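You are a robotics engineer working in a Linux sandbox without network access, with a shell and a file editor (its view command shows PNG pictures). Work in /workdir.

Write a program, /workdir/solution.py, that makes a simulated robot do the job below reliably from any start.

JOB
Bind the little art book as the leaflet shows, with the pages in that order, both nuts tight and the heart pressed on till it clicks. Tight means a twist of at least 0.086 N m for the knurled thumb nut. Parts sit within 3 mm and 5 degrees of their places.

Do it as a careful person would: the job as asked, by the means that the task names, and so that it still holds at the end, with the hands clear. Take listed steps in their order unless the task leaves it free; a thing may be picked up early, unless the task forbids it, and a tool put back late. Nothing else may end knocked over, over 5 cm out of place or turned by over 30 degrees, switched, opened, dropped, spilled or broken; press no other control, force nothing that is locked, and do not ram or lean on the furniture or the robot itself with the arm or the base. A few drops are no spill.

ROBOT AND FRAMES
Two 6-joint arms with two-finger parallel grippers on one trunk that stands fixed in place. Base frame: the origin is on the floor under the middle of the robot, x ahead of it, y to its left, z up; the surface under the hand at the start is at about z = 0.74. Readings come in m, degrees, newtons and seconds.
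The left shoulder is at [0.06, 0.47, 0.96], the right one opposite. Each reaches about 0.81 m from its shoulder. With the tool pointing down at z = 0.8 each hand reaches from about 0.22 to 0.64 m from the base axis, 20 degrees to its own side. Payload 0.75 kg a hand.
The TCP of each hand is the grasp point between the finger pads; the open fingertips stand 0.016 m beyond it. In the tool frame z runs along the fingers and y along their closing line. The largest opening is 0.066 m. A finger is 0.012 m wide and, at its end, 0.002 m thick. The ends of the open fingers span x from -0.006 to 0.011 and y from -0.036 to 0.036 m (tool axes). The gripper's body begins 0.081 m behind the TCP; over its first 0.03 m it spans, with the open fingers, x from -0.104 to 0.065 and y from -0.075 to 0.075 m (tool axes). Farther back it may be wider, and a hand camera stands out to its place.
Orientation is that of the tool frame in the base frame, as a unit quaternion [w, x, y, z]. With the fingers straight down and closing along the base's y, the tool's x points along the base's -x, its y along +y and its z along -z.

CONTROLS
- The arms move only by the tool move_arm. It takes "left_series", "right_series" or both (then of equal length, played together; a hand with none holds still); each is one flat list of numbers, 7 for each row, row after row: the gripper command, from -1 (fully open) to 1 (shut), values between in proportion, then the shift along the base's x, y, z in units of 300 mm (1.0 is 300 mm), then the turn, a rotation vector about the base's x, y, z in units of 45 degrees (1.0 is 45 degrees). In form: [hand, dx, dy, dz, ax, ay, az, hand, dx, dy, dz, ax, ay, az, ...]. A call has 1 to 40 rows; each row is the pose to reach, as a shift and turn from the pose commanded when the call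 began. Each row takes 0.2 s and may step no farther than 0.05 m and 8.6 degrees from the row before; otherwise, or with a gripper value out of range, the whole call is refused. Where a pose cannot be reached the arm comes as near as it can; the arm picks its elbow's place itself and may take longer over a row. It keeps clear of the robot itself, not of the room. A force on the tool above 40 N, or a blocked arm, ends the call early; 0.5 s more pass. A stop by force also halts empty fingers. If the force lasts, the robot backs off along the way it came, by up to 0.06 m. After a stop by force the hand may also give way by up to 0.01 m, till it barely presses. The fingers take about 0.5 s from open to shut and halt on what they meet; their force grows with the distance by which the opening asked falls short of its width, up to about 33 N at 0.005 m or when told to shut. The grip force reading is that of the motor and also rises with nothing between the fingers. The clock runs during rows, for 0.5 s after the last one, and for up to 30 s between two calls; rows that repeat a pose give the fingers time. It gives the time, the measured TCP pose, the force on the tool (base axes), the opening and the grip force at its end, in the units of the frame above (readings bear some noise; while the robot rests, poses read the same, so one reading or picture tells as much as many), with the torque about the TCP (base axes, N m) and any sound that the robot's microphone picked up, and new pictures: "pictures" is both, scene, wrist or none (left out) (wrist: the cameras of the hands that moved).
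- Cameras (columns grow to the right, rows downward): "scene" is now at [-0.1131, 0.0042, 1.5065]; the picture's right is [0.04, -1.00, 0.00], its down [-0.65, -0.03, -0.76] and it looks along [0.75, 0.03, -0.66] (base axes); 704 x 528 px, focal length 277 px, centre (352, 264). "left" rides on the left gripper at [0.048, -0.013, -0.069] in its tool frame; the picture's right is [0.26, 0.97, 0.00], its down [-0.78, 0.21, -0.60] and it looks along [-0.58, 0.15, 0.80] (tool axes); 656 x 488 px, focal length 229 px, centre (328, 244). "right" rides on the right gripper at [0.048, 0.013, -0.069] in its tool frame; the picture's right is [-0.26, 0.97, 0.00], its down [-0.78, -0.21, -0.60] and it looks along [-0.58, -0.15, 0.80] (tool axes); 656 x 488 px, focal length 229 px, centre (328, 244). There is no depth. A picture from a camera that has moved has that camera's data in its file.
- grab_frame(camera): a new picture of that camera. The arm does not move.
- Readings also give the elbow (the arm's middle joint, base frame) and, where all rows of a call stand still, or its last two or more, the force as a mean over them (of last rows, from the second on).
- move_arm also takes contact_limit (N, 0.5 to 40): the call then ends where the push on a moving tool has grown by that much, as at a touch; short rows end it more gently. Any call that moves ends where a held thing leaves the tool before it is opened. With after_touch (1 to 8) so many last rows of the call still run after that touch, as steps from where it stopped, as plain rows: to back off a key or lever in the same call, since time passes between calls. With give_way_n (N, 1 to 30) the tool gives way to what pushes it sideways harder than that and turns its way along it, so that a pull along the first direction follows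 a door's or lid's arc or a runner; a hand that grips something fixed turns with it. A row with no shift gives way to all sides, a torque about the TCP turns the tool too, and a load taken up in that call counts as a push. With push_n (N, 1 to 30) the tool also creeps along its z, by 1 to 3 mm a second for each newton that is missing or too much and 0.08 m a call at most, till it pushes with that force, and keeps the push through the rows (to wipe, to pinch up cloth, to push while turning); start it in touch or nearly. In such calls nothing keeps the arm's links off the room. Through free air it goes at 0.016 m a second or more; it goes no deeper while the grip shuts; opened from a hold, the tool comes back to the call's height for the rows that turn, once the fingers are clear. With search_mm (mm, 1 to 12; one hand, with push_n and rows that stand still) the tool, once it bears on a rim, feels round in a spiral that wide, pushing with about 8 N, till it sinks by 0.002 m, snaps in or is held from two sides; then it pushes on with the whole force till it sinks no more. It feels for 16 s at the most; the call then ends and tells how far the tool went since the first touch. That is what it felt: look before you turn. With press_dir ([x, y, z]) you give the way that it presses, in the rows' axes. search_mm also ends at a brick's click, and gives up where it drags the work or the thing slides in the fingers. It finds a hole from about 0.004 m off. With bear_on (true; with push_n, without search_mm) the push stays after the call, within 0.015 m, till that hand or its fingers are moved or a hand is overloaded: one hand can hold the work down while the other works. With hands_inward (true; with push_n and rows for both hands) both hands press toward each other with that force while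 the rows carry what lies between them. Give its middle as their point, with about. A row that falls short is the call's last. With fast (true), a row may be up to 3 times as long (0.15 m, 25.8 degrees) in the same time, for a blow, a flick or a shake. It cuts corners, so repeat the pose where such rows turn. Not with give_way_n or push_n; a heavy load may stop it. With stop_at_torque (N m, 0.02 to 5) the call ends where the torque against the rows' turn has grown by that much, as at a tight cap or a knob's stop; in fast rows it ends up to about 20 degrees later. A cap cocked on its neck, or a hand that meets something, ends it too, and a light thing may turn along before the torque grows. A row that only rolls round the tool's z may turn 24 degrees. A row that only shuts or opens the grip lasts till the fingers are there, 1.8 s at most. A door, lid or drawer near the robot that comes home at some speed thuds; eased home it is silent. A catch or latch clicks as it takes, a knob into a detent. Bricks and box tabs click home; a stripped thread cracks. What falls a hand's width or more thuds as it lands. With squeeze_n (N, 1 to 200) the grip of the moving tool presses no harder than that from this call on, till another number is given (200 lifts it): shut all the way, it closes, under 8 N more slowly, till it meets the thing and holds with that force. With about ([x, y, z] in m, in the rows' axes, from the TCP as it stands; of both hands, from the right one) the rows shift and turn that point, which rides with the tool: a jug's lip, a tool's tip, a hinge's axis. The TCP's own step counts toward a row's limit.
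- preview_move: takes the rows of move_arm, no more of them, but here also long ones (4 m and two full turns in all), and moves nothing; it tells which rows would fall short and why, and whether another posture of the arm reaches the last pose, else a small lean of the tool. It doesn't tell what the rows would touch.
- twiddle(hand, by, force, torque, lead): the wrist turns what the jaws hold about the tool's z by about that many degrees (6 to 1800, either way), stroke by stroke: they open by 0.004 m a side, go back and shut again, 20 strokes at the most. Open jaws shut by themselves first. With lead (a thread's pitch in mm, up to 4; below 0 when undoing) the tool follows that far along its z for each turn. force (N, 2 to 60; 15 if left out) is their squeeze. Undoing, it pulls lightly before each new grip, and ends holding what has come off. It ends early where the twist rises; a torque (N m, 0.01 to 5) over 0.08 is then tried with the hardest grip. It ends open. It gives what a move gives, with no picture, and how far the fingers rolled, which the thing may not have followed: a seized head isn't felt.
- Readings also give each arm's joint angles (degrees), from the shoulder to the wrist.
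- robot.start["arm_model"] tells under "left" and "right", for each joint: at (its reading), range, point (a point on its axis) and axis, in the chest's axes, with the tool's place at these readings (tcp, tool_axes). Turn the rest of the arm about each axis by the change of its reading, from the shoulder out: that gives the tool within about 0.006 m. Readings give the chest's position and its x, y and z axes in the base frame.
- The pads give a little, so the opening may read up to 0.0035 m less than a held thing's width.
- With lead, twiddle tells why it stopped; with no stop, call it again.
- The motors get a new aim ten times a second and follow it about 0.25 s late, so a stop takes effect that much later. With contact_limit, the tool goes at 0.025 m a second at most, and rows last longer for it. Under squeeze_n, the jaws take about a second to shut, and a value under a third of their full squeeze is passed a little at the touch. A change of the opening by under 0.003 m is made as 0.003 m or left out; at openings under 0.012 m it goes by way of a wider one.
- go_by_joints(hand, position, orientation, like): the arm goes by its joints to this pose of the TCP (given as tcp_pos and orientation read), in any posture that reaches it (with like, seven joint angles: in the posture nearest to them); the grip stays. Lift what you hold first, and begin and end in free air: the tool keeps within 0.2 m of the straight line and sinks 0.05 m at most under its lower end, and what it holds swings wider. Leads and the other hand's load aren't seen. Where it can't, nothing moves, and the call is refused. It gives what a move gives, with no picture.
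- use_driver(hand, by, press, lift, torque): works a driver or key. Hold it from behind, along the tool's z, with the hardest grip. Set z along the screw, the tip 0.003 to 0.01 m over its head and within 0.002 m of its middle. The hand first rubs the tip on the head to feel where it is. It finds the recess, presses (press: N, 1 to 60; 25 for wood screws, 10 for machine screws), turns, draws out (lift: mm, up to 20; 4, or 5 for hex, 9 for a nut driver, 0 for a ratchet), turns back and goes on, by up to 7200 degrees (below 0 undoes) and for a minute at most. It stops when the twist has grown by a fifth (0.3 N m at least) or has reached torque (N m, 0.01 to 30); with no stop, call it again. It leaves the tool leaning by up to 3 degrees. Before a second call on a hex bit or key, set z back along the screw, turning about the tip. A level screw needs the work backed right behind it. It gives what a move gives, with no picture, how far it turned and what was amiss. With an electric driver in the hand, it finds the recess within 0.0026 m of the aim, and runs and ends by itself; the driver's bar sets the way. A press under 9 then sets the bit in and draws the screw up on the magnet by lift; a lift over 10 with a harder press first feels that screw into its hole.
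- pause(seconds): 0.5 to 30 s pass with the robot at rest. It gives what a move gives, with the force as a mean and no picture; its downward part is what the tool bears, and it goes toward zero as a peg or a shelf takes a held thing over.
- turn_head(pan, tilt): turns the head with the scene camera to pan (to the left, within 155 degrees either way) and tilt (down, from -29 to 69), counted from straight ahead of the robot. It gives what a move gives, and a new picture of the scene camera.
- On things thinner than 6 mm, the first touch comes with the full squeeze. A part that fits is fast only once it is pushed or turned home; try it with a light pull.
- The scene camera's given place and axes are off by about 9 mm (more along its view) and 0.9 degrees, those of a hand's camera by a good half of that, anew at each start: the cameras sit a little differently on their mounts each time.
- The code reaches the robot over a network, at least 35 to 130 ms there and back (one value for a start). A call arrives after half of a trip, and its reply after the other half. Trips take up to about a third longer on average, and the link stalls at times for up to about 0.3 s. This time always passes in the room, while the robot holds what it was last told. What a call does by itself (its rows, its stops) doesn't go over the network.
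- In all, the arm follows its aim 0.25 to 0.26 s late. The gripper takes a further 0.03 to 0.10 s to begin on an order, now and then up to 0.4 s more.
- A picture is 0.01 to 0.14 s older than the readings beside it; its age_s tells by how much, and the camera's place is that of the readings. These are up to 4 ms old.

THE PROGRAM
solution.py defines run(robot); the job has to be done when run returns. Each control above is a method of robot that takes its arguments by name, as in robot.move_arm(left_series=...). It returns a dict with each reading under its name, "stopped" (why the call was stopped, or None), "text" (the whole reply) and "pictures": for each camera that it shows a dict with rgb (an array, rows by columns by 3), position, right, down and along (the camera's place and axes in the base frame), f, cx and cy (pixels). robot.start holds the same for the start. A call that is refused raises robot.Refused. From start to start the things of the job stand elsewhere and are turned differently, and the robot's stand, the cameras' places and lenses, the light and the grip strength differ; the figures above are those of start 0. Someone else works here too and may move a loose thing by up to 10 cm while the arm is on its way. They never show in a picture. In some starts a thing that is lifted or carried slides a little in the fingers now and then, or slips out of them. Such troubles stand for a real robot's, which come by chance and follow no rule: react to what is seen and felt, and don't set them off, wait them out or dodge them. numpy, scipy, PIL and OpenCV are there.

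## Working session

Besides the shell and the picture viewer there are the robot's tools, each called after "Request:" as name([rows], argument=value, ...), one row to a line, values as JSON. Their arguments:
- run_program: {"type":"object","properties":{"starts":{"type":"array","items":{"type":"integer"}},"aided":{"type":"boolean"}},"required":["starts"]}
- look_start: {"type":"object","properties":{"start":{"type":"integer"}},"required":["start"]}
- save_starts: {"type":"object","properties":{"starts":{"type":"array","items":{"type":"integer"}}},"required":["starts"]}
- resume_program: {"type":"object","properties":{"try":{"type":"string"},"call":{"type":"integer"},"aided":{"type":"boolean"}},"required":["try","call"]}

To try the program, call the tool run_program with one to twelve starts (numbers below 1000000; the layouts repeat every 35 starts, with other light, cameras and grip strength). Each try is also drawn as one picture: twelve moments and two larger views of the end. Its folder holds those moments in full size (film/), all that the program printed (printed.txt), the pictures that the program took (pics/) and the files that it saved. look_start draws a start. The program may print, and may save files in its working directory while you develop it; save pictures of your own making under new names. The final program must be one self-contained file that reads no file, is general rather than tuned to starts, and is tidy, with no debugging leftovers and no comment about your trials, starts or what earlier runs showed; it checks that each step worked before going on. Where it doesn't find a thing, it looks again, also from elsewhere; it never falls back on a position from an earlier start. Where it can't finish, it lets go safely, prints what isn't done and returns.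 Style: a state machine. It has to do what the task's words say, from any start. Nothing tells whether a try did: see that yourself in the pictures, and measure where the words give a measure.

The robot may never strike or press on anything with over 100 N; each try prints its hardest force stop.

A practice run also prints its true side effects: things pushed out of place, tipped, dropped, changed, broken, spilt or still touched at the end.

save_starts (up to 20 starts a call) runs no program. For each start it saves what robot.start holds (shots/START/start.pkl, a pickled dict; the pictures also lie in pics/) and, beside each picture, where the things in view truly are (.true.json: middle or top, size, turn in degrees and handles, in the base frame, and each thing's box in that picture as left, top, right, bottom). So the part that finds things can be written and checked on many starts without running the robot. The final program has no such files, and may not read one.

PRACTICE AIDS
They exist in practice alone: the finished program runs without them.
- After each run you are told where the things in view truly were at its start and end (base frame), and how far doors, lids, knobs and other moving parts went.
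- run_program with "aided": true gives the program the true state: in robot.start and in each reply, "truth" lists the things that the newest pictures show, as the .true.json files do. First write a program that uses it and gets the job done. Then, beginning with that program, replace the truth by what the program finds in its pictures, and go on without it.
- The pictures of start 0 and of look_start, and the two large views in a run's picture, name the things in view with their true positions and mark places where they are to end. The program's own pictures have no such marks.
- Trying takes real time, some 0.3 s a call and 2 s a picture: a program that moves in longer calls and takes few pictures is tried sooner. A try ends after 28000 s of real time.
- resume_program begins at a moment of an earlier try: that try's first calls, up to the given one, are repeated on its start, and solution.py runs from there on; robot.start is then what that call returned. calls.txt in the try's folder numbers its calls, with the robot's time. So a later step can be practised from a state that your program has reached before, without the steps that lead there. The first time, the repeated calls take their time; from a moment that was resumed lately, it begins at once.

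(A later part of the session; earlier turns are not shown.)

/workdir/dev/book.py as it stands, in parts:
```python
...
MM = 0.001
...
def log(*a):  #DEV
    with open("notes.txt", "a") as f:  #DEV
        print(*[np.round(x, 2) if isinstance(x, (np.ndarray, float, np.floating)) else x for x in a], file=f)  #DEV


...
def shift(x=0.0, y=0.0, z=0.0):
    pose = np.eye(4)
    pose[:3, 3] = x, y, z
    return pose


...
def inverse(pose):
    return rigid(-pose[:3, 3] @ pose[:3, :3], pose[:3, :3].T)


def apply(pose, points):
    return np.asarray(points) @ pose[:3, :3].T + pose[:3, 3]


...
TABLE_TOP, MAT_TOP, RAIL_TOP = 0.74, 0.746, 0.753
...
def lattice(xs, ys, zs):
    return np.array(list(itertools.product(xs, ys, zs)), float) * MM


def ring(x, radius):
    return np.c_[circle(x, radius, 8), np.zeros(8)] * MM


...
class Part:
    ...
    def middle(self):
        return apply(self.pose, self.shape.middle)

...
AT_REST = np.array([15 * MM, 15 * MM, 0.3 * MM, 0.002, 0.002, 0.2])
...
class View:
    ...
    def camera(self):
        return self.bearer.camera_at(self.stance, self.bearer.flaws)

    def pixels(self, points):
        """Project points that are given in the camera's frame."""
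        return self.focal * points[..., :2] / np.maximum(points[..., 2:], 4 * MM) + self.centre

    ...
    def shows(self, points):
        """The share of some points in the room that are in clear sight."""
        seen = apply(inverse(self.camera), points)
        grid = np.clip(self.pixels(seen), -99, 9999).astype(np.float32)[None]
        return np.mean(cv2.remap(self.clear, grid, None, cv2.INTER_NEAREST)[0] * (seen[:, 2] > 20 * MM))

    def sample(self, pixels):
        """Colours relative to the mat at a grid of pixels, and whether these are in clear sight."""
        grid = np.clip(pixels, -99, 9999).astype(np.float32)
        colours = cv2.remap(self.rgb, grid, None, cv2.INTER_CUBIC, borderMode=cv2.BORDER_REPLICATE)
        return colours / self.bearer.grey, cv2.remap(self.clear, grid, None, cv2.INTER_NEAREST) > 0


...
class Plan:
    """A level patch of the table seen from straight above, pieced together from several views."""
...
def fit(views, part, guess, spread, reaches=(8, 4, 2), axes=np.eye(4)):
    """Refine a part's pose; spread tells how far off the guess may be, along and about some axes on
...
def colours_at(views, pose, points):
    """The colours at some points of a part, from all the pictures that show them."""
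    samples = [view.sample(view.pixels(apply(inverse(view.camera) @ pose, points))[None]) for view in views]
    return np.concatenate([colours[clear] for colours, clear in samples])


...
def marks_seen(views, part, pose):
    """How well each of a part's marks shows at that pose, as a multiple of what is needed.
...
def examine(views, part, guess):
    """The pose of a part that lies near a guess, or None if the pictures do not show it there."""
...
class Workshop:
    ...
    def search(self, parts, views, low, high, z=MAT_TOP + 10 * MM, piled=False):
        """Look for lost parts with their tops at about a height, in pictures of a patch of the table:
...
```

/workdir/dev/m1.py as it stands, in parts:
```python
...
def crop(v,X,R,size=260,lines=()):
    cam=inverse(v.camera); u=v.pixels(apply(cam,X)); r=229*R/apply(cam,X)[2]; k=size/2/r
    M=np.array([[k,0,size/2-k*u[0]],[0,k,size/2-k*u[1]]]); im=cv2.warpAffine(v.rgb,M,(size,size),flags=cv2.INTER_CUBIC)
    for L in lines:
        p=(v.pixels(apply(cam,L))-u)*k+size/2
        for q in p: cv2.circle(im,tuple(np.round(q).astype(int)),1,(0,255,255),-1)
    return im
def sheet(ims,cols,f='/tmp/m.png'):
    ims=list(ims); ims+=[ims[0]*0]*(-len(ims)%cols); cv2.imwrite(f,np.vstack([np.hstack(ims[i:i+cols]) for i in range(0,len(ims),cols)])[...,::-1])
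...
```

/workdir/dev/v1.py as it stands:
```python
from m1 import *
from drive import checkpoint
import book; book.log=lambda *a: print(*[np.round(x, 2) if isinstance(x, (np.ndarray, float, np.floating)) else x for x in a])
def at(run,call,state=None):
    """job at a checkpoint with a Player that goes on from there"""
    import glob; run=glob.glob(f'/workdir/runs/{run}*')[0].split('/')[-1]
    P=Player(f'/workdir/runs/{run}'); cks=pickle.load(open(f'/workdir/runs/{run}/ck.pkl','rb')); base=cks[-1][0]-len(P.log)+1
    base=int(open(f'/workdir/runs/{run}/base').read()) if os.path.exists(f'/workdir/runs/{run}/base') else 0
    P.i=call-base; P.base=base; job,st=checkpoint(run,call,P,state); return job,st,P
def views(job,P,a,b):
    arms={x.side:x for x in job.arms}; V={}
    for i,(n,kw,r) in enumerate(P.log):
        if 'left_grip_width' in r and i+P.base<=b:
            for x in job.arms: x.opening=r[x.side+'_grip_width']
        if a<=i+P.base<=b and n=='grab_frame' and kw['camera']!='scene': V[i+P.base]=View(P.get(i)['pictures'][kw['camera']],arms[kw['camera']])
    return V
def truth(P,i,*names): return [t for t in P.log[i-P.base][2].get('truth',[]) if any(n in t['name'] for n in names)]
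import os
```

```bash
cd /workdir; echo ---110; grep -v "home\|homed" runs/055_start110/notes.txt | grep -v "examine spacer\|examine.*page" | cut -c1-200 | sed -n '120,400p' | awk '!/examine front cover/ || $6>0.65' | head -60; echo ---118;  grep -v "home\|homed" runs/055_start118/notes.txt | cut -c1-220 | grep -B22 -A25 "SETBACK" | head -90;  grep "searched" runs/055_start118/notes.txt
```

```text
---110
   examine nut 5 114 0.86 [3.36] [518.9  242.68 756.73] [-1.51  5.29 -0.04]
   examine nut 5 119 0.74 [2.98] [272.39  98.22 757.46] [1.22 0.48 0.03]
   examine heart 5 106 0.72 [3.11] [359.09 128.54 757.61] [-7.35 -0.22 25.46]
  searched 0.25 13 []
@ 139 LOCATE 248
   examine back cover 2 114 0.83 [4.24 1.91] [522.16  94.19 751.33] [  0.21  -0.49 144.04]
  located [-0.18 -0.09 -0.67] [ 0.12  0.52 -0.16]
@ 145 PLAN 253
site [300.83  73.67 751.94]
PLAN nut left SET_DOWN [272.34  98.34 757.5 ] [304.67 180.6  757.44] 0.0
@ 145 LOOK 262
   examine nut 2 24 0.38 [1.69] [271.59  98.64 758.34] [ 0.54 -0.56  0.02]
@ 150 SEARCH 267
   examine heart 6 130 0.71 [3.27] [359.2  128.19 756.57] [-2.26 -0.37 25.8 ]
   examine nut 2 8 0.12 [0.22] [213.67 -32.19 756.24] [-0.67 -1.01 17.19]
   examine nut 2 7 0.13 [0.78] [291.09 -90.62 762.39] [ 2.77 -8.08 -0.2 ]
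   examine nut 4 22 0.17 [0.95] [294.58  -8.45 759.68] [16.64 -5.19 -0.76]
   examine nut 5 25 0.19 [0.81] [331.55  -8.3  759.71] [14.91 -2.77 -0.36]
   examine nut 3 19 0.26 [1.22] [288.18 -68.33 759.54] [1.5  3.4  0.04]
   examine nut 1 14 0.44 [0.09] [410.66 -96.85 749.84] [-8.45  7.4  16.64]
   examine nut 2 8 0.12 [0.22] [213.67 -32.19 756.24] [-0.67 -1.01 17.19]
   examine nut 3 13 0.15 [0.65] [331.95 -73.79 754.03] [-3.35 -3.58  0.11]
   examine nut 2 7 0.13 [0.78] [291.09 -90.62 762.39] [ 2.77 -8.08 -0.2 ]
   examine nut 4 22 0.17 [0.95] [294.58  -8.45 759.68] [16.64 -5.19 -0.76]
   examine nut 5 25 0.19 [0.81] [331.55  -8.3  759.71] [14.91 -2.77 -0.36]
   examine nut 3 19 0.26 [1.22] [288.18 -68.33 759.54] [1.5  3.4  0.04]
   examine nut 1 14 0.44 [0.09] [410.66 -96.85 749.84] [-8.45  7.4  16.64]
   examine nut 2 8 0.12 [0.22] [213.67 -32.19 756.24] [-0.67 -1.01 17.19]
   examine nut 3 13 0.15 [0.65] [331.95 -73.79 754.03] [-3.35 -3.58  0.11]
   examine nut 1 6 0.19 [1.03] [290.28 -89.85 763.17] [ 0.7  -3.3  -0.02]
   examine nut 2 18 0.3 [0.89] [327.66 -93.93 759.29] [16.19 -0.67 -0.1 ]
   examine nut 4 25 0.2 [0.98] [294.62  -5.17 763.33] [-3.13  1.32 -0.04]
   examine nut 3 23 0.31 [1.16] [287.56 -68.29 760.41] [5.69 2.32 0.11]
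   examine nut 5 29 0.22 [0.8] [331.38  -7.04 762.15] [ 7.85 -3.48 -0.24]
   examine nut 1 11 0.34 [0.09] [401.67 -82.15 759.37] [-5.67  0.04 17.19]
   examine nut 2 10 0.16 [0.2] [213.28 -31.33 756.29] [-3.6  -1.56 17.24]
  searched 0.12 7 ['nut']
   examine heart 6 122 0.67 [3.28] [359.19 128.22 756.87] [-2.84  0.75 26.14]
   examine nut 1 5 0.16 [0.02] [ 191.05 -124.05  756.33] [-1.48 -0.61 17.2 ]
   examine nut 2 8 0.12 [0.22] [213.67 -32.19 756.24] [-0.67 -1.01 17.19]
   examine nut 1 4 0.21 [0.39] [ 210.01 -168.46  755.11] [-0.29 -0.44  0.  ]
   examine nut 2 4 0.06 [0.34] [ 235.36 -129.21  754.75] [-2.48 -2.68  0.06]
   examine nut 2 7 0.13 [0.09] [ 212.41 -149.95  751.89] [-1.91  1.45 17.17]
   examine nut 5 25 0.19 [1.05] [293.87 -95.23 755.88] [  4.54 -10.91  -0.43]
   examine nut 6 31 0.18 [0.97] [293.89  -8.52 759.48] [18.01 -8.85 -1.4 ]
   examine nut 4 95 0.74 [0.13] [ 548.32 -231.4   760.45] [ 3.91 36.14  1.27]
   examine nut 4 101 0.79 [0.16] [ 551.39 -169.09  760.04] [ 2.51 36.81  0.83]
   examine nut 4 27 0.22 [0.93] [331.96 -95.2  756.15] [6.09 2.58 0.14]
   examine nut 6 31 0.18 [1.03] [331.95  -5.4  756.67] [-3.12 -2.09  0.06]
   examine nut 3 33 0.34 [0.15] [ 492.11 -221.61  764.46] [-3.89 17.17 -0.59]
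   examine nut 5 25 0.19 [1.05] [293.87 -95.23 755.88] [  4.54 -10.91  -0.43]
   examine nut 6 31 0.18 [0.97] [293.89  -8.52 759.48] [18.01 -8.85 -1.4 ]
   examine nut 4 95 0.74 [0.13] [ 548.32 -231.4   760.45] [ 3.91 36.14  1.27]
   examine nut 4 101 0.79 [0.16] [ 551.39 -169.09  760.04] [ 2.51 36.81  0.83]
   examine nut 4 27 0.22 [0.93] [331.96 -95.2  756.15] [6.09 2.58 0.14]
   examine nut 6 31 0.18 [1.03] [331.95  -5.4  756.67] [-3.12 -2.09  0.06]
   examine nut 3 33 0.34 [0.15] [ 492.11 -221.61  764.46] [-3.89 17.17 -0.59]
   examine nut 4 16 0.15 [0.92] [290.3  -95.28 767.92] [-1.99 -8.7  17.34]
   examine nut 5 22 0.14 [0.98] [293.17  -8.58 759.29] [  8.27 -13.14  -0.95]
   examine nut 4 45 0.35 [0.13] [ 535.98 -224.02  766.31] [ 9.64 20.39  1.74]
---118
  in hand 73 0.9 [ 1.3   0.25  0.5   0.2   0.03 -0.35]
  beside 86.94 [-24.  18.  20.] -0.0
  in hand 68 0.84 [ 0.99  0.15  0.73  0.09  0.39 -0.32]
  posts [0.88 0.89] [-0.02 -0.08 -0.7 ] 0.36
  caught 4.37 [-0.79 -0.56  6.3 ] [-1.7 -1.1  3.5]
  threaded [-0.39 -1.77  2.46] -0.0 [0.3 0.  0.3]
@ 415 SEAT 422
  seated 76 0.83 [0.31 0.47 0.55] [ 0.54 -0.19  0.17]
  posts [0.71 0.82] [-0.    0.21 -1.08] 0.55
@ 417 PLAN 423
PLAN spacer right BIND [ 319.94 -304.12  757.  ] [339.06  43.45 774.5 ] 0.02
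@ 417 LOOK 424
   examine spacer 2 126 0.91 [9.76 3.18] [ 320.16 -304.08  756.52] [ 1.38 -0.09 93.05]
  seen [ 0.21  0.03 -0.48] [ 0.01  1.38 -0.01]
@ 422 PICK 427
  sunk -0.34 [ 0.24 -0.7   0.34]
  gripped 17.1 12.8
  lifted 17.1
@ 433 THREAD 432
  in hand 50 0.85 [-0.05  0.11 -1.61  0.04  0.37  0.13]
  beside 58.82 [ 36. -42.  20.] 0.0
   STOPPED stopped in row 9 (right hand): the held thing left the tool; the commanded pose is now the measured one []
SETBACK THREAD Setback('a move was cut short: stopped in row 9 (right hand): the held thing left the tool; the commanded pose is now the measured one') 
@ 435 RECOVER 435
@ 438 SEARCH 435
   examine pink page 2 99 0.85 [2.5  1.74] [338.34  42.97 768.11] [  0.53  -0.29 -82.82]
   examine yellow page 3 197 0.78 [9.95 1.93] [ 370.3  -155.55  755.3 ] [ -0.23  -0.07 -84.97]
   examine nut 1 21 0.66 [1.41] [402.68  47.8  769.72] [-0.4  -0.   17.43]
   examine spacer 1 20 0.26 [0.19 3.18] [241.73  39.44 754.  ] [-0.   -0.   89.24]
   examine spacer 1 25 0.33 [0.14 3.  ] [344.49 -72.71 760.5 ] [ 1.   -0.15 97.05]
   examine spacer 2 34 0.25 [0.18 3.19] [235.42 -82.98 738.16] [-1.8  -0.81 89.21]
   examine spacer 1 26 0.34 [0.15 3.05] [344.37 -71.68 760.53] [ 1.01 -0.63 96.96]
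   examine spacer 3 177 0.92 [5.59 3.13] [ 350.81 -125.26  759.69] [ 0.66  0.04 96.97]
  searched 0.12 5 []
@ 454 LOCATE 447
   examine pink page 2 136 0.85 [2.5  1.77] [338.28  42.84 767.75] [  0.13  -0.21 -82.69]
  located [-0.06 -0.14  0.25] [-0.2  -0.15  0.13]
@ 459 PLAN 453
PLAN spacer right BIND [ 457.71 -296.84  757.  ] [338.28  42.84 774.5 ] 0.01
@ 459 LOOK 453
   examine spacer 2 130 0.94 [10.76  3.17] [ 457.69 -297.1   756.82] [ 0.27 -0.11 93.04]
  seen [-0.02 -0.26 -0.18] [0.1  0.27 0.05]
@ 465 PICK 459
  sunk -1.14 [1.75 0.55 1.14]
  gripped 17.1 12.8
  lifted 17.1
@ 476 THREAD 466
  in hand 53 0.87 [ 0.66  0.07 -0.63 -0.1   0.07  0.3 ]
  searched 0.12 5 []
  searched 0.12 7 []
  searched 0.12 7 ['spacer']
  searched 0.25 11 ['spacer']
  searched 0.9 27 []
  searched 0.12 7 ['spacer']
  searched 0.25 12 ['spacer']
  searched 0.9 28 ['spacer']
```

View /workdir/runs/055_start118/film.png

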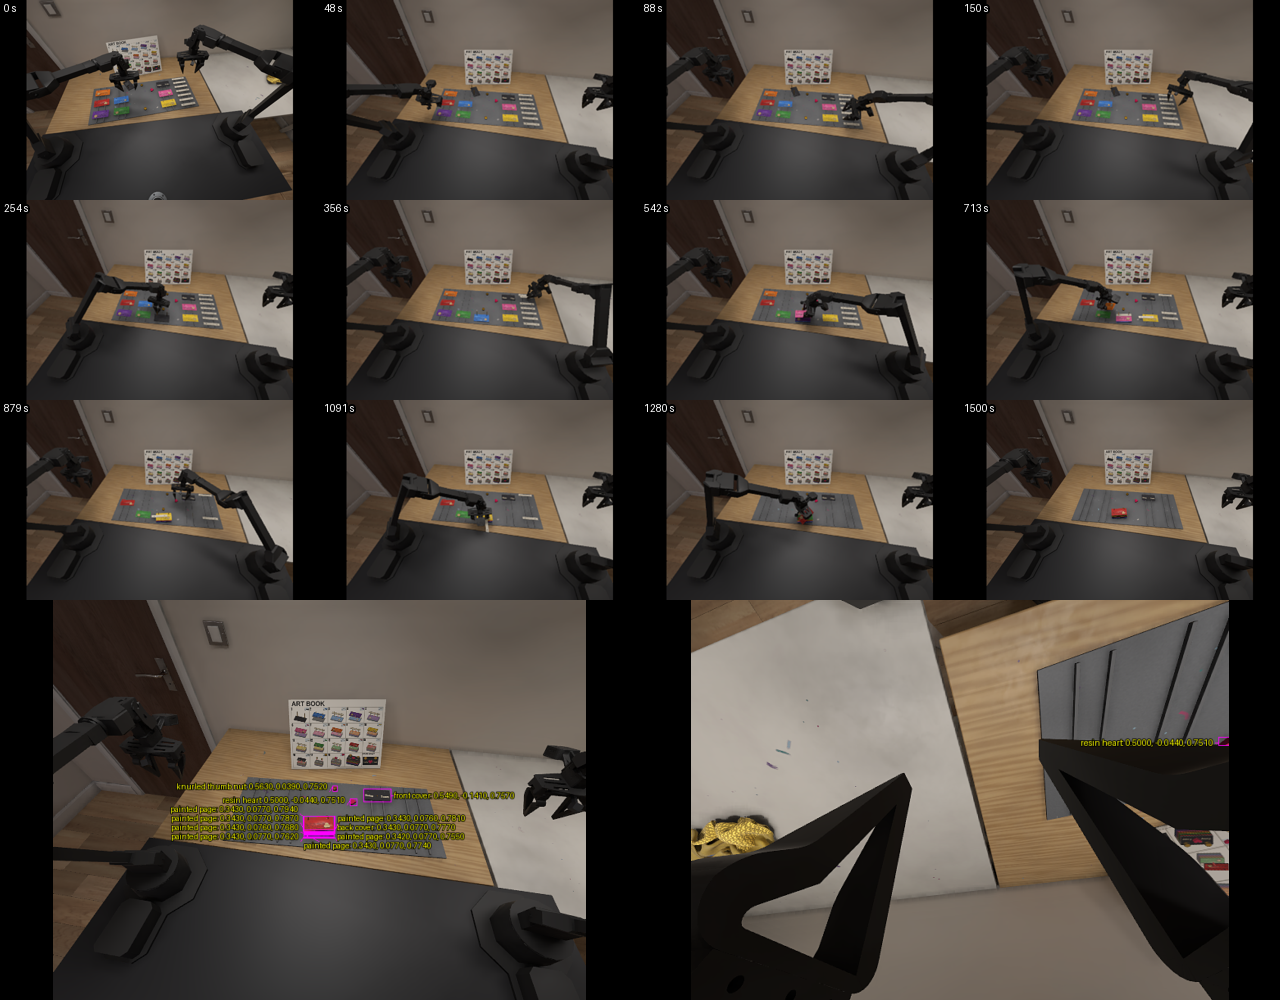

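```bash
cd /workdir; grep -v "home\|homed" runs/055_start118/notes.txt | cut -c1-200 | awk '/PLAN yellow/{f=1} f' | awk '!/examine/ || $(NF-0)!="" && ($5>0.55||$6>0.55&&$6<1.01)' | head -120
```

```text
PLAN yellow page right BIND [ 350.38 -157.3   755.38] [337.68  39.11 783.5 ] 0.01
@ 600 LOOK 602
   examine yellow page 2 125 0.82 [7.31 1.94] [ 370.15 -155.8   755.47] [  0.1   -0.02 -84.97]
  seen [-0.15 -0.25  0.18] [ 0.08 -0.32 -0.01]
@ 605 PICK 606
  sunk 0.23 [ 0.58  1.08 -0.23]
  gripped 57.4 12.8
  lifted 57.4
@ 617 THREAD 614
  in hand 72 0.88 [ 0.6   0.1   1.09 -0.18  0.25 -0.54]
  beside 88.2 [ 78. -36.  20.] 0.0
  in hand 76 0.93 [ 0.41  0.15  1.28  0.01  0.53 -0.49]
  posts [0.82 0.82] [ 0.13  0.15 -0.41] -0.02
  threaded [0.72 0.28 3.4 ] 0.03 [-1.   0.7  2. ]
@ 636 SEAT 635
  seated 79 0.86 [-0.58 -0.91 -1.22] [ 0.01  0.06 -0.09]
  posts [0.76 0.76] [-0.01  0.26 -1.59] 0.23
@ 638 PLAN 636
PLAN spacer right BIND [ 350.81 -125.26  759.69] [337.94  38.9  787.5 ] 0.01
@ 638 LOOK 636
@ 643 SEARCH 640
  searched 0.12 7 []
@ 658 LOCATE 650
   examine yellow page 2 129 0.81 [2.5  1.83] [337.45  38.23 780.1 ] [ -0.19  -0.37 -80.17]
  located [-0.49 -0.67 -0.4 ] [-0.39  0.13 -0.1 ]
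@ 664 PLAN 659
PLAN spacer right BIND [ 550.88 -253.03  780.42] [337.45  38.23 787.5 ] 0.01
@ 664 LOOK 659
@ 670 SEARCH 665
   examine spacer 6 378 0.91 [9.31 3.13] [ 595.41 -289.84  756.44] [-1.94  0.05 93.03]
   examine front cover 1 46 0.9 [2.28 2.12 2.1  2.1 ] [ 570.38 -146.04  754.37] [ -1.11   2.14 -86.31]
   examine spacer 1 50 0.66 [0.66 3.07] [ 724.65 -116.86  756.6 ] [-15.23   3.09  95.42]
   examine spacer 1 50 0.66 [0.66 3.07] [ 724.65 -116.86  756.6 ] [-15.23   3.09  95.42]
   examine spacer 4 206 0.85 [8.91 3.19] [ 365.67 -301.9   756.91] [-0.25 -0.04 93.  ]
   examine spacer 1 16 0.62 [0.1  3.11] [ 412.69 -149.43  782.5 ] [-0.  -0.   3.1]
   examine spacer 1 41 0.58 [0.2  2.96] [ 693.34 -125.66  784.3 ] [ -4.67  -2.79 103.15]
   examine spacer 4 206 0.85 [8.91 3.19] [ 365.67 -301.9   756.91] [-0.25 -0.04 93.  ]
   examine spacer 1 30 0.57 [0.38 3.08] [ 680.84 -112.99  793.03] [-1.41  0.43 99.26]
   examine spacer 4 202 0.84 [8.9  3.19] [ 365.67 -301.92  756.9 ] [-0.18 -0.04 93.  ]
   examine spacer 1 30 0.57 [0.38 3.08] [ 680.84 -112.99  793.03] [-1.41  0.43 99.26]
   examine spacer 4 202 0.84 [8.9  3.19] [ 365.67 -301.92  756.9 ] [-0.18 -0.04 93.  ]
  searched 0.12 7 ['spacer']
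   examine spacer 6 390 0.94 [9.29 3.14] [ 595.4  -289.84  756.5 ] [-1.87  0.02 93.04]
   examine spacer 6 331 0.89 [9.27 3.17] [ 365.93 -301.78  757.17] [-0.18 -0.07 93.01]
   examine front cover 4 189 0.77 [2.11 2.13 2.12 2.13] [ 569.51 -145.81  756.59] [  0.92  -0.18 -87.14]
  searched 0.25 11 ['spacer']
   examine yellow page 3 159 0.69 [2.5  1.67] [337.49  38.29 780.88] [  0.48  -0.17 -80.27]
   examine green page 6 372 0.83 [8.74 1.91] [351.46 191.87 755.89] [  0.33   0.08 -89.01]
   examine red page 6 433 0.94 [7.9  1.98] [443.4  343.68 755.7 ] [  0.44   0.09 -84.91]
   examine spacer 6 386 0.93 [9.3  3.13] [ 595.41 -289.84  756.45] [-1.97  0.07 93.03]
   examine spacer 6 327 0.88 [9.39 3.17] [ 365.93 -301.69  757.08] [-0.22 -0.15 93.02]
   examine front cover 6 240 0.67 [2.24 2.1  2.08 2.07] [ 569.59 -145.75  756.36] [  0.71  -0.23 -87.13]
   examine nut 6 143 0.74 [3.31] [565.45  33.25 757.45] [-3.63  0.63 -0.26]
   examine nut 5 114 0.79 [2.99] [402.11  47.52 757.84] [-0.02  2.35 17.42]
   examine heart 6 111 0.65 [3.19] [501.83 -46.97 757.16] [ 1.16 -0.61  2.45]
   examine spacer 4 227 0.9 [6.41 3.07] [316.26  66.37 784.64] [ -1.02   0.19 101.5 ]
  searched 0.9 27 []
@ 746 LOCATE 774
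   examine yellow page 2 132 0.82 [2.5 1.8] [337.6   38.33 780.43] [ -0.02  -0.25 -80.15]
  located [ 0.11  0.04 -0.07] [-0.25 -0.03  0.12]
@ 751 PLAN 784
PLAN spacer left DRAG [316.26  66.37 784.64] [267.27  56.4  784.64] 0.27
@ 751 LOOK 787
   examine spacer 2 143 0.94 [5.15 3.1 ] [316.25  66.51 783.64] [  0.06   0.16 101.49]
  seen [-0.02  0.14 -0.99] [-0.18  1.06 -0.02]
@ 757 DRAG 797
  sunk 1.84 [ 0.08 -0.02 -1.84]
  SOUND ['heard: thud, thud'] ['stopped', 'text', 't', 'chest position', 'chest axes', 'head pan, tilt', 'heard', 'truth', 'pictures']
@ 774 PLAN 818
PLAN spacer right BIND [ 595.41 -289.84  756.45] [337.6   38.33 787.5 ] 0.01
@ 774 LOOK 818
   examine spacer 2 122 0.9 [10.82  3.15] [ 595.52 -290.    756.66] [ 0.16  0.08 93.06]
  seen [ 0.11 -0.16  0.21] [-0.13  2.13  0.02]
@ 780 PICK 824
  sunk 0.13 [ 0.65  0.15 -0.13]
  gripped 17.1 12.6
  lifted 17.1
@ 791 THREAD 833
  in hand 53 0.87 [-0.06  0.06  0.28 -0.21  0.41  0.12]
  beside 58.82 [ 36. -42.  20.] 0.0
  in hand 38 0.62 [-0.14  0.13  0.24  0.05  0.55  0.17]
  posts [0.06 0.06] [-0.92  0.07  0.24] -1.51
  book 1 54 0.79 [-1.49 -4.91 -1.12] [-0.25  0.4   1.48]
  posts [1.   0.88] [-0.21  0.3  -0.4 ] -1.12
  threaded [1.35 1.71 4.23] 0.06 [-0.1  0.8  0.6]
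@ 808 SEAT 850
  seated 69 0.91 [-0.3  -0.98 -0.85] [-0.16  1.12  0.08]
  posts [0.94 0.94] [-0.11  0.37 -0.3 ] -0.13
@ 810 PLAN 852
PLAN green page left BIND [331.47 191.53 755.78] [336.77  34.83 790.  ] 0.02
@ 810 LOOK 852
   examine green page 2 156 0.96 [3.54 1.99] [351.55 192.01 755.58] [  0.2   -0.1  -88.99]
  seen [ 0.09  0.13 -0.32] [-0.18  0.13  0.02]
@ 816 PICK 858
  sunk -0.19 [ 0.32 -0.99  0.19]
  gripped 57.4 12.6
  lifted 57.4
@ 826 THREAD 868
  in hand 74 0.91 [ 1.98  0.08 -1.1   0.28  0.49  0.19]
  beside 87.18 [ 78. -12.  20.] -0.0
  in hand 73 0.9 [ 1.96  0.11 -1.15  0.27  0.44  0.19]
  posts [0.88 0.88] [-0.43 -0.3   0.33] 0.06
  threaded [0.65 0.08 3.08] 0.39 [-0.8 -1.   2. ]
@ 842 SEAT 884
  seated 80 0.87 [ 0.08 -0.07 -0.64] [ 0.24 -0.01 -0.25]
  posts [1.   0.94] [-0.47  0.26 -0.15] 0.12
@ 844 PLAN 885
PLAN spacer right BIND [ 365.93 -301.69  757.08] [336.6  34.8 794. ] 0.01
@ 844 LOOK 885
   examine spacer 2 125 0.93 [9.77 3.17] [ 365.91 -301.59  757.03] [ 0.16  0.22 93.03]
  seen [-0.02  0.1  -0.05] [-0.39  0.36  0.01]
@ 850 PICK 890
  sunk -1.41 [1.15 0.42 1.41]
  gripped 17.1 13.1
  lifted 17.1
@ 861 THREAD 898
  in hand 48 0.79 [ 0.95  0.12 -1.66  0.02  0.24  0.12]
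  beside 63.25 [ 48. -36.  20.] -0.0
  in hand 38 0.62 [ 0.66  0.13 -1.56  0.1   0.63  0.11]
  posts [0.94 0.94] [ 0.73 -0.03 -0.45] 0.46
```

```bash
cd /workdir/dev; cat > /tmp/a.py <<'E'
import sys; sys.path.insert(0,'/workdir/dev')
from v1 import *
job,st,P=at('055_start110',145,'LOOK')
V=views(job,P,145,240); p=job.part; ims=[]
for k,v in V.items():
    if v.shows(p.middle[None]) and np.linalg.norm(v.camera[:3,3]-p.middle)<0.3:
        pose,c,s=fit([v],p,p.pose,AT_REST,(8,4,2,2)); print(k,c,s,marks_seen([v],p,pose),np.linalg.norm(v.camera[:3,3]-p.middle),np.median(colours_at([v],pose,ring(0,6)),0),np.median(colours_at([v],pose@shift(z=-0.011),ring(0,22)),0))
        ims.append(crop(v,p.middle,0.04,300))
sheet(ims,4)
E
python3 /tmp/a.py
```

```text
148 25 0.78125 [np.float32(2.9370797)] 0.162592787354955 [1.83 1.41 0.44] [0.75 0.74 0.69]
150 0 0.0 [np.float32(0.08454202)] 0.14940266553904005 [0.45 0.44 0.44] [0.57 0.55 0.54]
153 0 0.0 [np.float32(0.0011935793)] 0.197240552639779 [0.99 0.97 0.97] [0.97 0.97 0.96]
156 0 0.0 [np.float32(0.00091094495)] 0.2030357162216767 [0.72 0.71 0.7 ] [0.71 0.69 0.68]
159 0 0.0 [np.float32(0.0010027661)] 0.21863847396486494 [0.9  0.89 0.9 ] [0.89 0.89 0.89]
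```

View /tmp/m.png

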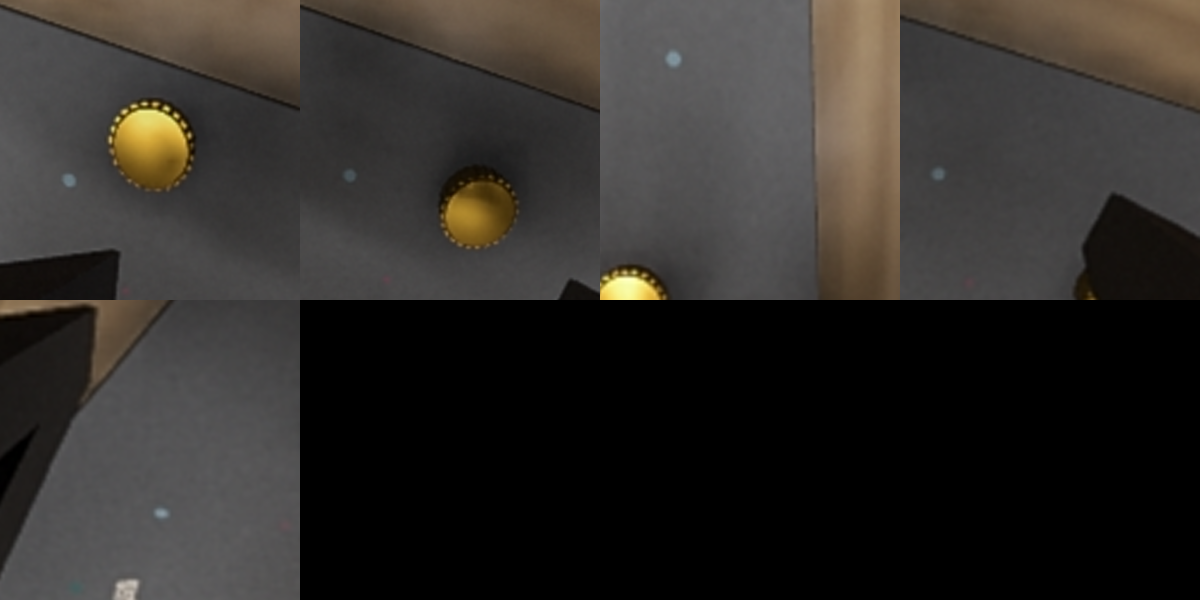

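```bash
cd /workdir/dev; cat > /tmp/a.py <<'E'
import sys; sys.path.insert(0,'/workdir/dev')
from v1 import *
job,st,P=at('055_start110',150,'SEARCH')
V=views(job,P,145,240); p=job.part; print(list(V), job.trouble)
for x in job.parts: print(x.name, x.lost, None if x.pose is None else (x.middle*1000).round())
for i in (148,150,153,156,159,162,165): print(i,[ (t['name'],t['centre']) for t in truth(P,i,'nut')])
vs=list(V.values())
ims=[]
for n in 7,len(vs):
    plan=Plan(vs[:n],(0.15,-0.1),(0.47,0.3),MAT_TOP+0.008,2*MM)
    ims.append(cv2.resize(np.clip(plan.colours*110,0,255).astype(np.uint8),None,fx=3,fy=3))
sheet(ims,2)
E
python3 /tmp/a.py
```

```text
[145, 148, 150, 153, 156, 159, 162, 165, 168, 171, 174, 177, 181, 184, 187, 190, 193, 196, 199, 202, 206, 209, 212, 215, 218, 221, 224, 227, 230, 233, 236, 239] [0.27 0.1  0.76]
blue page False [426. 296. 755.]
purple page False [331. 445. 756.]
pink page False [413. -54. 755.]
orange page False [531. 437. 756.]
yellow page False [313. -50. 755.]
green page False [326. 299. 756.]
red page False [431. 441. 756.]
spacer False [ 453. -200.  757.]
spacer False [ 499. -202.  757.]
spacer False [ 270. -193.  757.]
spacer False [ 316. -195.  757.]
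spacer False [ 407. -199.  757.]
spacer False [ 362. -197.  757.]
spacer False [ 545. -204.  757.]
back cover False [534. 110. 752.]
front cover False [512. -58. 756.]
nut False [518. 243. 758.]
nut True [272.  98. 758.]
heart False [360. 126. 758.]
148 []
150 []
153 []
156 []
159 []
162 []
165 []
```

View /tmp/m.png

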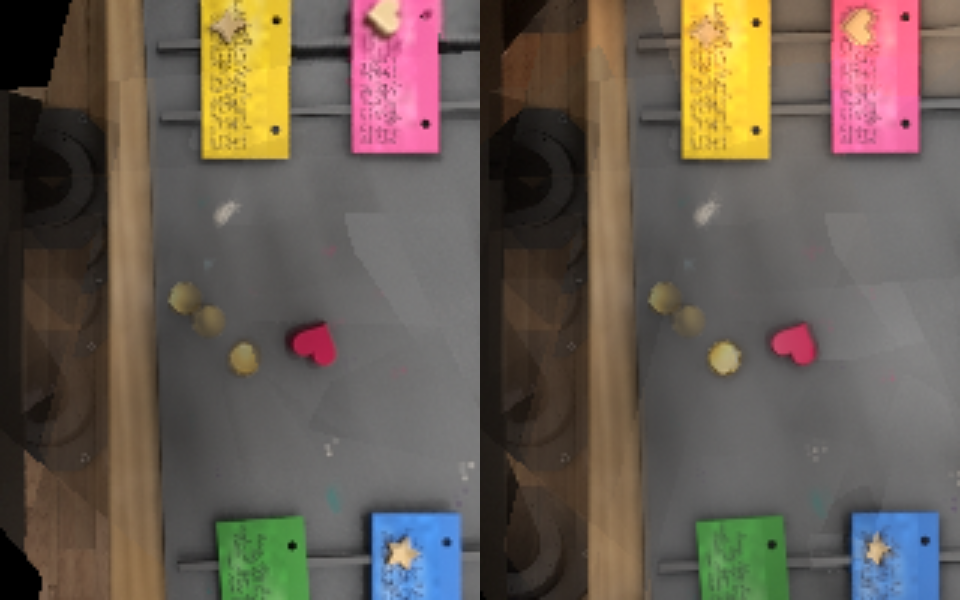

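```bash
cd /workdir/dev; cat > /tmp/a.py <<'E'
import sys; sys.path.insert(0,'/workdir/dev')
from v1 import *
ims=[]
job,st,P=at('055_start109',188,'LOOK')
V=views(job,P,189,193); p=job.part
ims+=[crop(v,p.middle,0.075,400) for v in V.values()]
job,st,P=at('055_start109',147,'LOOK')
V=views(job,P,148,152); p=job.part
ims+=[crop(v,p.middle,0.075,400) for v in V.values()][:1]
import glob,re
for name in 'purple','pink','orange','yellow','green','red':
    L=open('/workdir/runs/055_start112/notes.txt').read()
    c=int(re.search('PLAN '+name+' page.*\n@ (\d+) LOOK',L).group(1))
    job,st,P=at('055_start112',c,'LOOK'); V=views(job,P,c+1,c+8); p=job.part
    ims+=[crop(v,p.middle,0.075,400) for v in V.values()][:1]
sheet(ims,3)
print({s:(np.array(P.start['arm_model'][s]['range'])) for s in ('left',)})
E
python3 /tmp/a.py
```

```text
{'left': array([[-175.,  175.],
       [-104.,   70.],
       [   0.,    0.],
       [   2.,  178.],
       [-175.,  175.],
       [-105.,  126.],
       [-175.,  175.]])}/tmp/a.py:13: SyntaxWarning: invalid escape sequence '\d'
  c=int(re.search('PLAN '+name+' page.*\n@ (\d+) LOOK',L).group(1))
```

View /tmp/m.png

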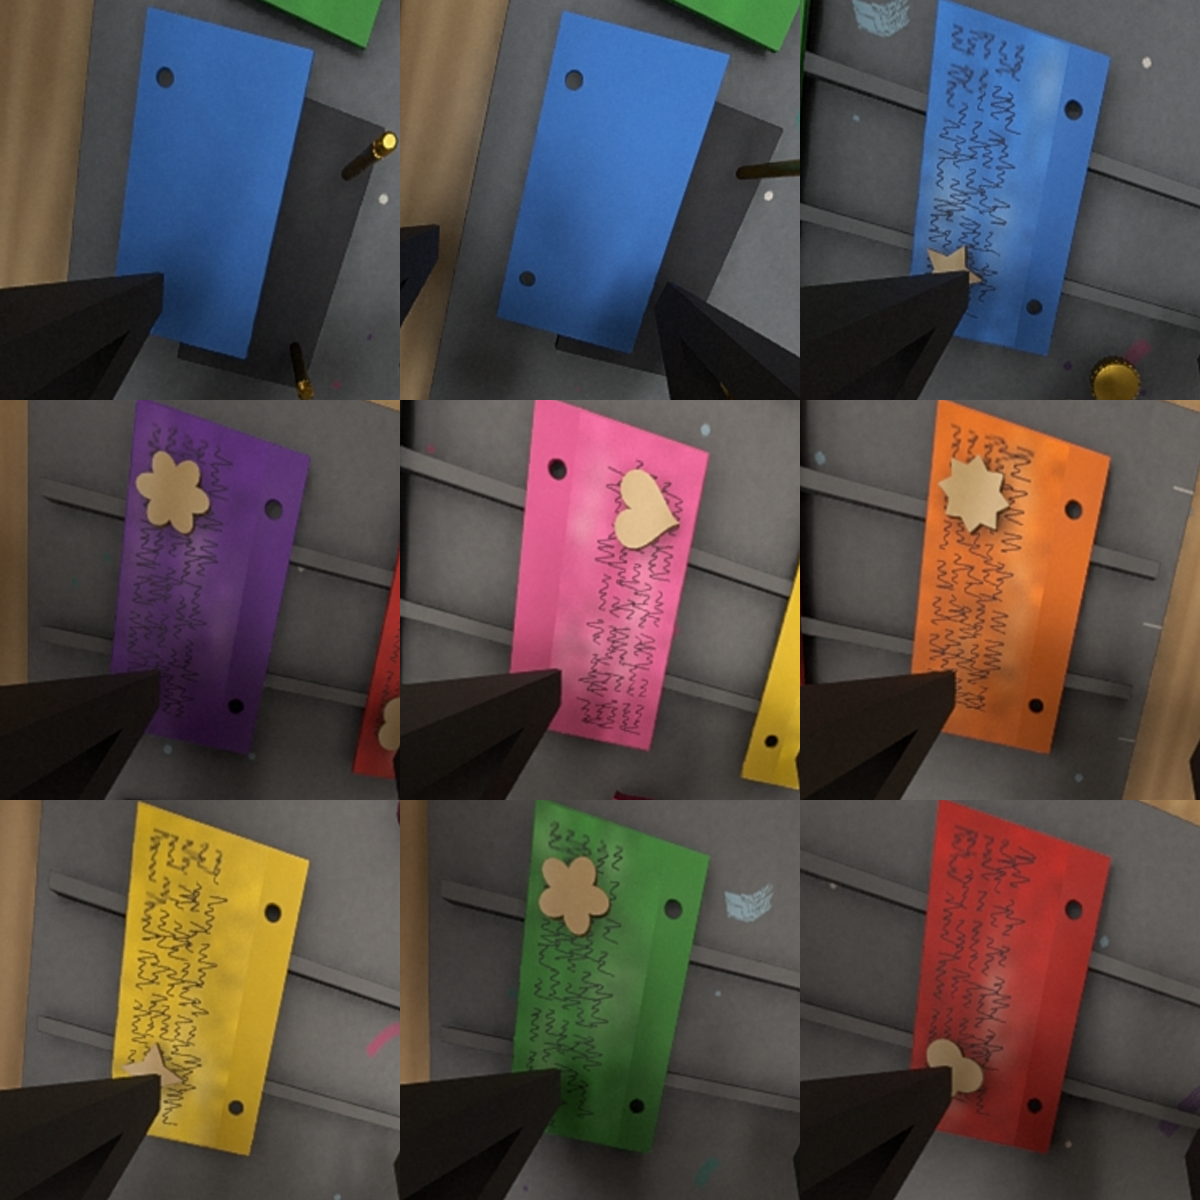

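```bash
cd /workdir/dev; cat > /tmp/a.py <<'E'
import sys; sys.path.insert(0,'/workdir/dev')
from v1 import *
import book; book.log=lambda *a: None
import glob,re
def tex(views,pose):
    out=[]
    for v in views:
        grid=lattice(np.arange(-48,49,1.5),np.arange(-43,-20,1.5),[0]).reshape(65,-1,3)
        c,clear=v.sample(v.pixels(apply(inverse(v.camera)@pose,grid)))
        s=np.log(np.maximum(c,0)+0.15)
        d=np.linalg.norm(s[2:]-s[:-2],axis=-1)[clear[2:]&clear[:-2]]
        out.append(d)
    d=np.concatenate(out)
    return np.round([d.mean(),np.median(d),np.percentile(d,75)],3), len(d)
res={}
for run in ['055_start109','048_start43']+[x.split('/')[-1] for x in glob.glob('/workdir/runs/055_start*') if '109' not in x]:
    L=open(f'/workdir/runs/{run}/notes.txt').read()
    for m in re.finditer(r'PLAN (\w+) page.*\n@ (\d+) LOOK.*\n.*\n  seen.*\n@ (\d+)',L):
        c,e=int(m.group(2)),int(m.group(3))
        try: job,st,P=at(run,c,'LOOK')
        except Exception as x: print(run,'ERR',x); break
        V=list(views(job,P,c+1,e).values()); p=job.part
        pose=examine(V,p,p.pose)
        if pose is None: continue
        t=tex(V,pose); res.setdefault(m.group(1),[]).append(t[0])
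        if '109' in run or '43' in run: print(run,m.group(1),c,t)
for k,v in res.items(): v=np.array(v); print(k,len(v),np.sort(v,0)[:4].T.tolist(),v.max(0))
E
time python3 /tmp/a.py
```

```text
055_start109 blue 147 (array([0.27, 0.18, 0.4 ], dtype=float32), 1802)
055_start109 blue 188 (array([0.05, 0.04, 0.06], dtype=float32), 2016)
048_start43 blue 153 (array([0.34, 0.21, 0.52], dtype=float32), 1792)
blue 13 [[0.04600000008940697, 0.1720000058412552, 0.21400000154972076, 0.22699999809265137], [0.035999998450279236, 0.11599999666213989, 0.13899999856948853, 0.1469999998807907], [0.05999999865889549, 0.23100000619888306, 0.28700000047683716, 0.2980000078678131]] [0.37 0.21 0.52]
purple 10 [[0.17100000381469727, 0.18299999833106995, 0.2199999988079071, 0.22300000488758087], [0.09200000017881393, 0.10599999874830246, 0.12600000202655792, 0.12999999523162842], [0.19699999690055847, 0.2329999953508377, 0.25200000405311584, 0.27000001072883606]] [0.26 0.15 0.37]
pink 11 [[0.1720000058412552, 0.20800000429153442, 0.21799999475479126, 0.2329999953508377], [0.11699999868869781, 0.12399999797344208, 0.13600000739097595, 0.14100000262260437], [0.2460000067949295, 0.3070000112056732, 0.3179999887943268, 0.3610000014305115]] [0.37 0.19 0.59]
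orange 11 [[0.19099999964237213, 0.22499999403953552, 0.2750000059604645, 0.30399999022483826], [0.12700000405311584, 0.15399999916553497, 0.1940000057220459, 0.20900000631809235], [0.24400000274181366, 0.3179999887943268, 0.35600000619888306, 0.4300000071525574]] [0.42 0.29 0.62]
yellow 10 [[0.19599999487400055, 0.22100000083446503, 0.2750000059604645, 0.27799999713897705], [0.14800000190734863, 0.1550000011920929, 0.19599999487400055, 0.21199999749660492], [0.27000001072883606, 0.3310000002384186, 0.3709999918937683, 0.39800000190734863]] [0.58 0.36 0.84]
green 10 [[0.17399999499320984, 0.20000000298023224, 0.23499999940395355, 0.2370000034570694], [0.0989999994635582, 0.11599999666213989, 0.13600000739097595, 0.14100000262260437], [0.20600000023841858, 0.26899999380111694, 0.2800000011920929, 0.3089999854564667]] [0.33 0.2  0.5 ]
red 11 [[0.1550000011920929, 0.1899999976158142, 0.21400000154972076, 0.2150000035762787], [0.0949999988079071, 0.10400000214576721, 0.11800000071525574, 0.1379999965429306], [0.17000000178813934, 0.19699999690055847, 0.2329999953508377, 0.24400000274181366]] [0.3  0.17 0.37]
real	0m16.236s
user	0m16.003s
sys	0m0.372s
```

```bash
cd /workdir; f(){ grep -v "home\|homed\|examine" runs/055_start$1/notes.txt | cut -c1-170; }; echo --89; f 89 | sed -n '1,48p'; echo --70; f 70 | grep -B9 -A1 SETBACK; echo --108;  f 108 | grep -B7 -A8 SETBACK
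```

```text
--89
lost []
@ 78 LOCATE 156
  located [-0.23 -0.42 -1.91] [ 0.14 -0.11 -0.07]
@ 84 PLAN 167
site [398.21 261.43 751.68]
PLAN heart left SET_DOWN [275.4  496.93 756.98] [504.44 324.39 757.68] 1.25
@ 84 LOOK 205
@ 90 SEARCH 214
  searched 0.12 7 []
@ 106 LOCATE 225
  located [ 0.36 -0.14 -1.4 ] [ 0.09 -0.69 -0.  ]
@ 111 PLAN 229
PLAN heart left SET_DOWN [275.91 496.99 758.37] [504.38 324.42 756.49] 0.5
@ 111 LOOK 232
  seen [-0.23  0.21 -1.32] [-14.3    8.22   0.  ]
@ 117 PLAN 236
PLAN heart left SET_DOWN [275.72 497.27 757.73] [504.39 324.41 758.9 ] 0.0
@ 117 LOOK 239
  seen [ 0.3  -0.66 -1.47] [-2.38  4.68  0.09]
@ 122 PICK 241
  sunk 2.1 [ 0.17  0.04 -2.1 ]
  gripped 29.1 30.8
  lifted 29.1
@ 135 SET_DOWN 247
  in hand 13 0.57 [ 2.01  0.5   1.79 -0.74  0.66  1.69]
  set down 0.32 -4.49
@ 145 PLAN 252
PLAN back cover left BIND [501.09 226.5  752.  ] [418.21 261.39 751.68] 0.27
@ 145 LOOK 254
  seen [-0.49  0.74  0.  ] [ 0.    0.   -0.09]
@ 150 PICK 257
  sunk 0.15 [ 0.31  0.45 -0.15]
  gripped 3.8 31.1
  lifted 3.8
@ 160 SET_DOWN 261
  set down 5.27 -29.76
SETBACK SET_DOWN Setback('something lies under the back cover') 
@ 174 RECOVER 269
@ 175 SET_DOWN 270
  set down 5.25 -29.67
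SETBACK SET_DOWN Setback('something lies under the back cover') 
@ 183 RECOVER 275
@ 184 SET_DOWN 276
  set down 5.06 -29.76
SETBACK SET_DOWN Setback('something lies under the back cover') 
@ 192 RECOVER 280
@ 193 SET_DOWN 281
  set down 4.31 -29.56
--70
@ 753 SET_DOWN 808
  in hand 40 0.71 [ 1.01 -0.03 -0.81 -0.1  -0.05 -0.37]
  set down 0.38 2.93
@ 767 PLAN 825
PLAN spacer left BIND [413.29 -78.17 756.92] [467.87 148.35 787.5 ] 0.62
@ 767 LOOK 825
  seen [-0.22  0.25  0.19] [ 0.09 -0.29 -0.62]
@ 773 PICK 832
  sunk 5.5 [-0.2  -0.68 -5.5 ]
SETBACK PICK Setback('the fingers do not get round the spacer') 
@ 780 RECOVER 835
--
  seated 66 0.87 [-0.08  0.15 -0.74] [ 0.21  1.42 -0.3 ]
  posts [0.71 0.94] [ 0.19 -0.48  0.74] 0.74
@ 1118 PLAN 1155
PLAN front cover right DRAG [629.86 -73.22 756.34] [479.95 -78.74 757.14] 4.17
@ 1118 LOOK 1157
  seen [-3.9  -0.2   2.91] [-2.44 -1.91 -2.39]
@ 1124 DRAG 1163
  sunk -0.57 [0.65 0.72 0.57]
  gripped 0.0 18.6
SETBACK DRAG Setback('the fingers have not closed on the front cover') 
@ 1134 RECOVER 1170
--
@ 1157 LOOK 1189
  seen [-4.64 -2.18  3.19] [-2.11 -0.94 -2.09]
@ 1163 PLAN 1194
PLAN front cover right DRAG [625.36 -72.04 759.81] [475.35 -69.14 760.93] 3.76
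@ 1163 LOOK 1196
  seen [ 1.62  0.2  -1.1 ] [0.93 1.22 0.96]
@ 1168 DRAG 1199
  sunk 0.33 [ 0.71 -0.35 -0.33]
  gripped 0.0 9.1
SETBACK DRAG Setback('the fingers have not closed on the front cover') 
@ 1179 RECOVER 1205
--
  seen [ 1.02 -0.07 -0.75] [-0.06  2.05  0.36]
@ 1208 DRAG 1229
  sunk 0.36 [ 1.06  0.7  -0.36]
  gripped 3.0 16.9
@ 1225 PLAN 1257
PLAN front cover left BIND [460.58 -75.94 756.75] [458.89 151.02 804.5 ] 1.25
@ 1225 LOOK 1257
  seen [ 1.41 -0.35  1.3 ] [ 0.56 -1.57 -0.54]
@ 1231 PICK 1262
SETBACK PICK Setback('the hand does not come to rest over the front cover') 
@ 1257 RECOVER 1307
--108
@ 1294 PLAN 2052
PLAN nut right BIND [384.42 -24.44 757.29] [332.01 -12.77 813.  ] 0.13
@ 1294 LOOK 2053
  seen [-1.14 -1.73  3.25] [ 0.73 -5.21 -0.  ]
@ 1300 PICK 2061
  sunk 0.57 [-0.35 -1.2  -0.57]
  gripped 0.0 22.5
SETBACK PICK Setback('the fingers have not closed on the nut') 
@ 1313 RECOVER 2077
@ 1315 SEARCH 2078
  searched 0.12 5 []
@ 1331 LOCATE 2089
  located [ 0.24  0.17 -1.9 ] [-1.45  1.8  -0.07]
@ 1336 PLAN 2093
PLAN nut right BIND [476.1  -59.68 757.68] [328.52 -12.6  813.  ] 0.75
@ 1336 LOOK 2094
```

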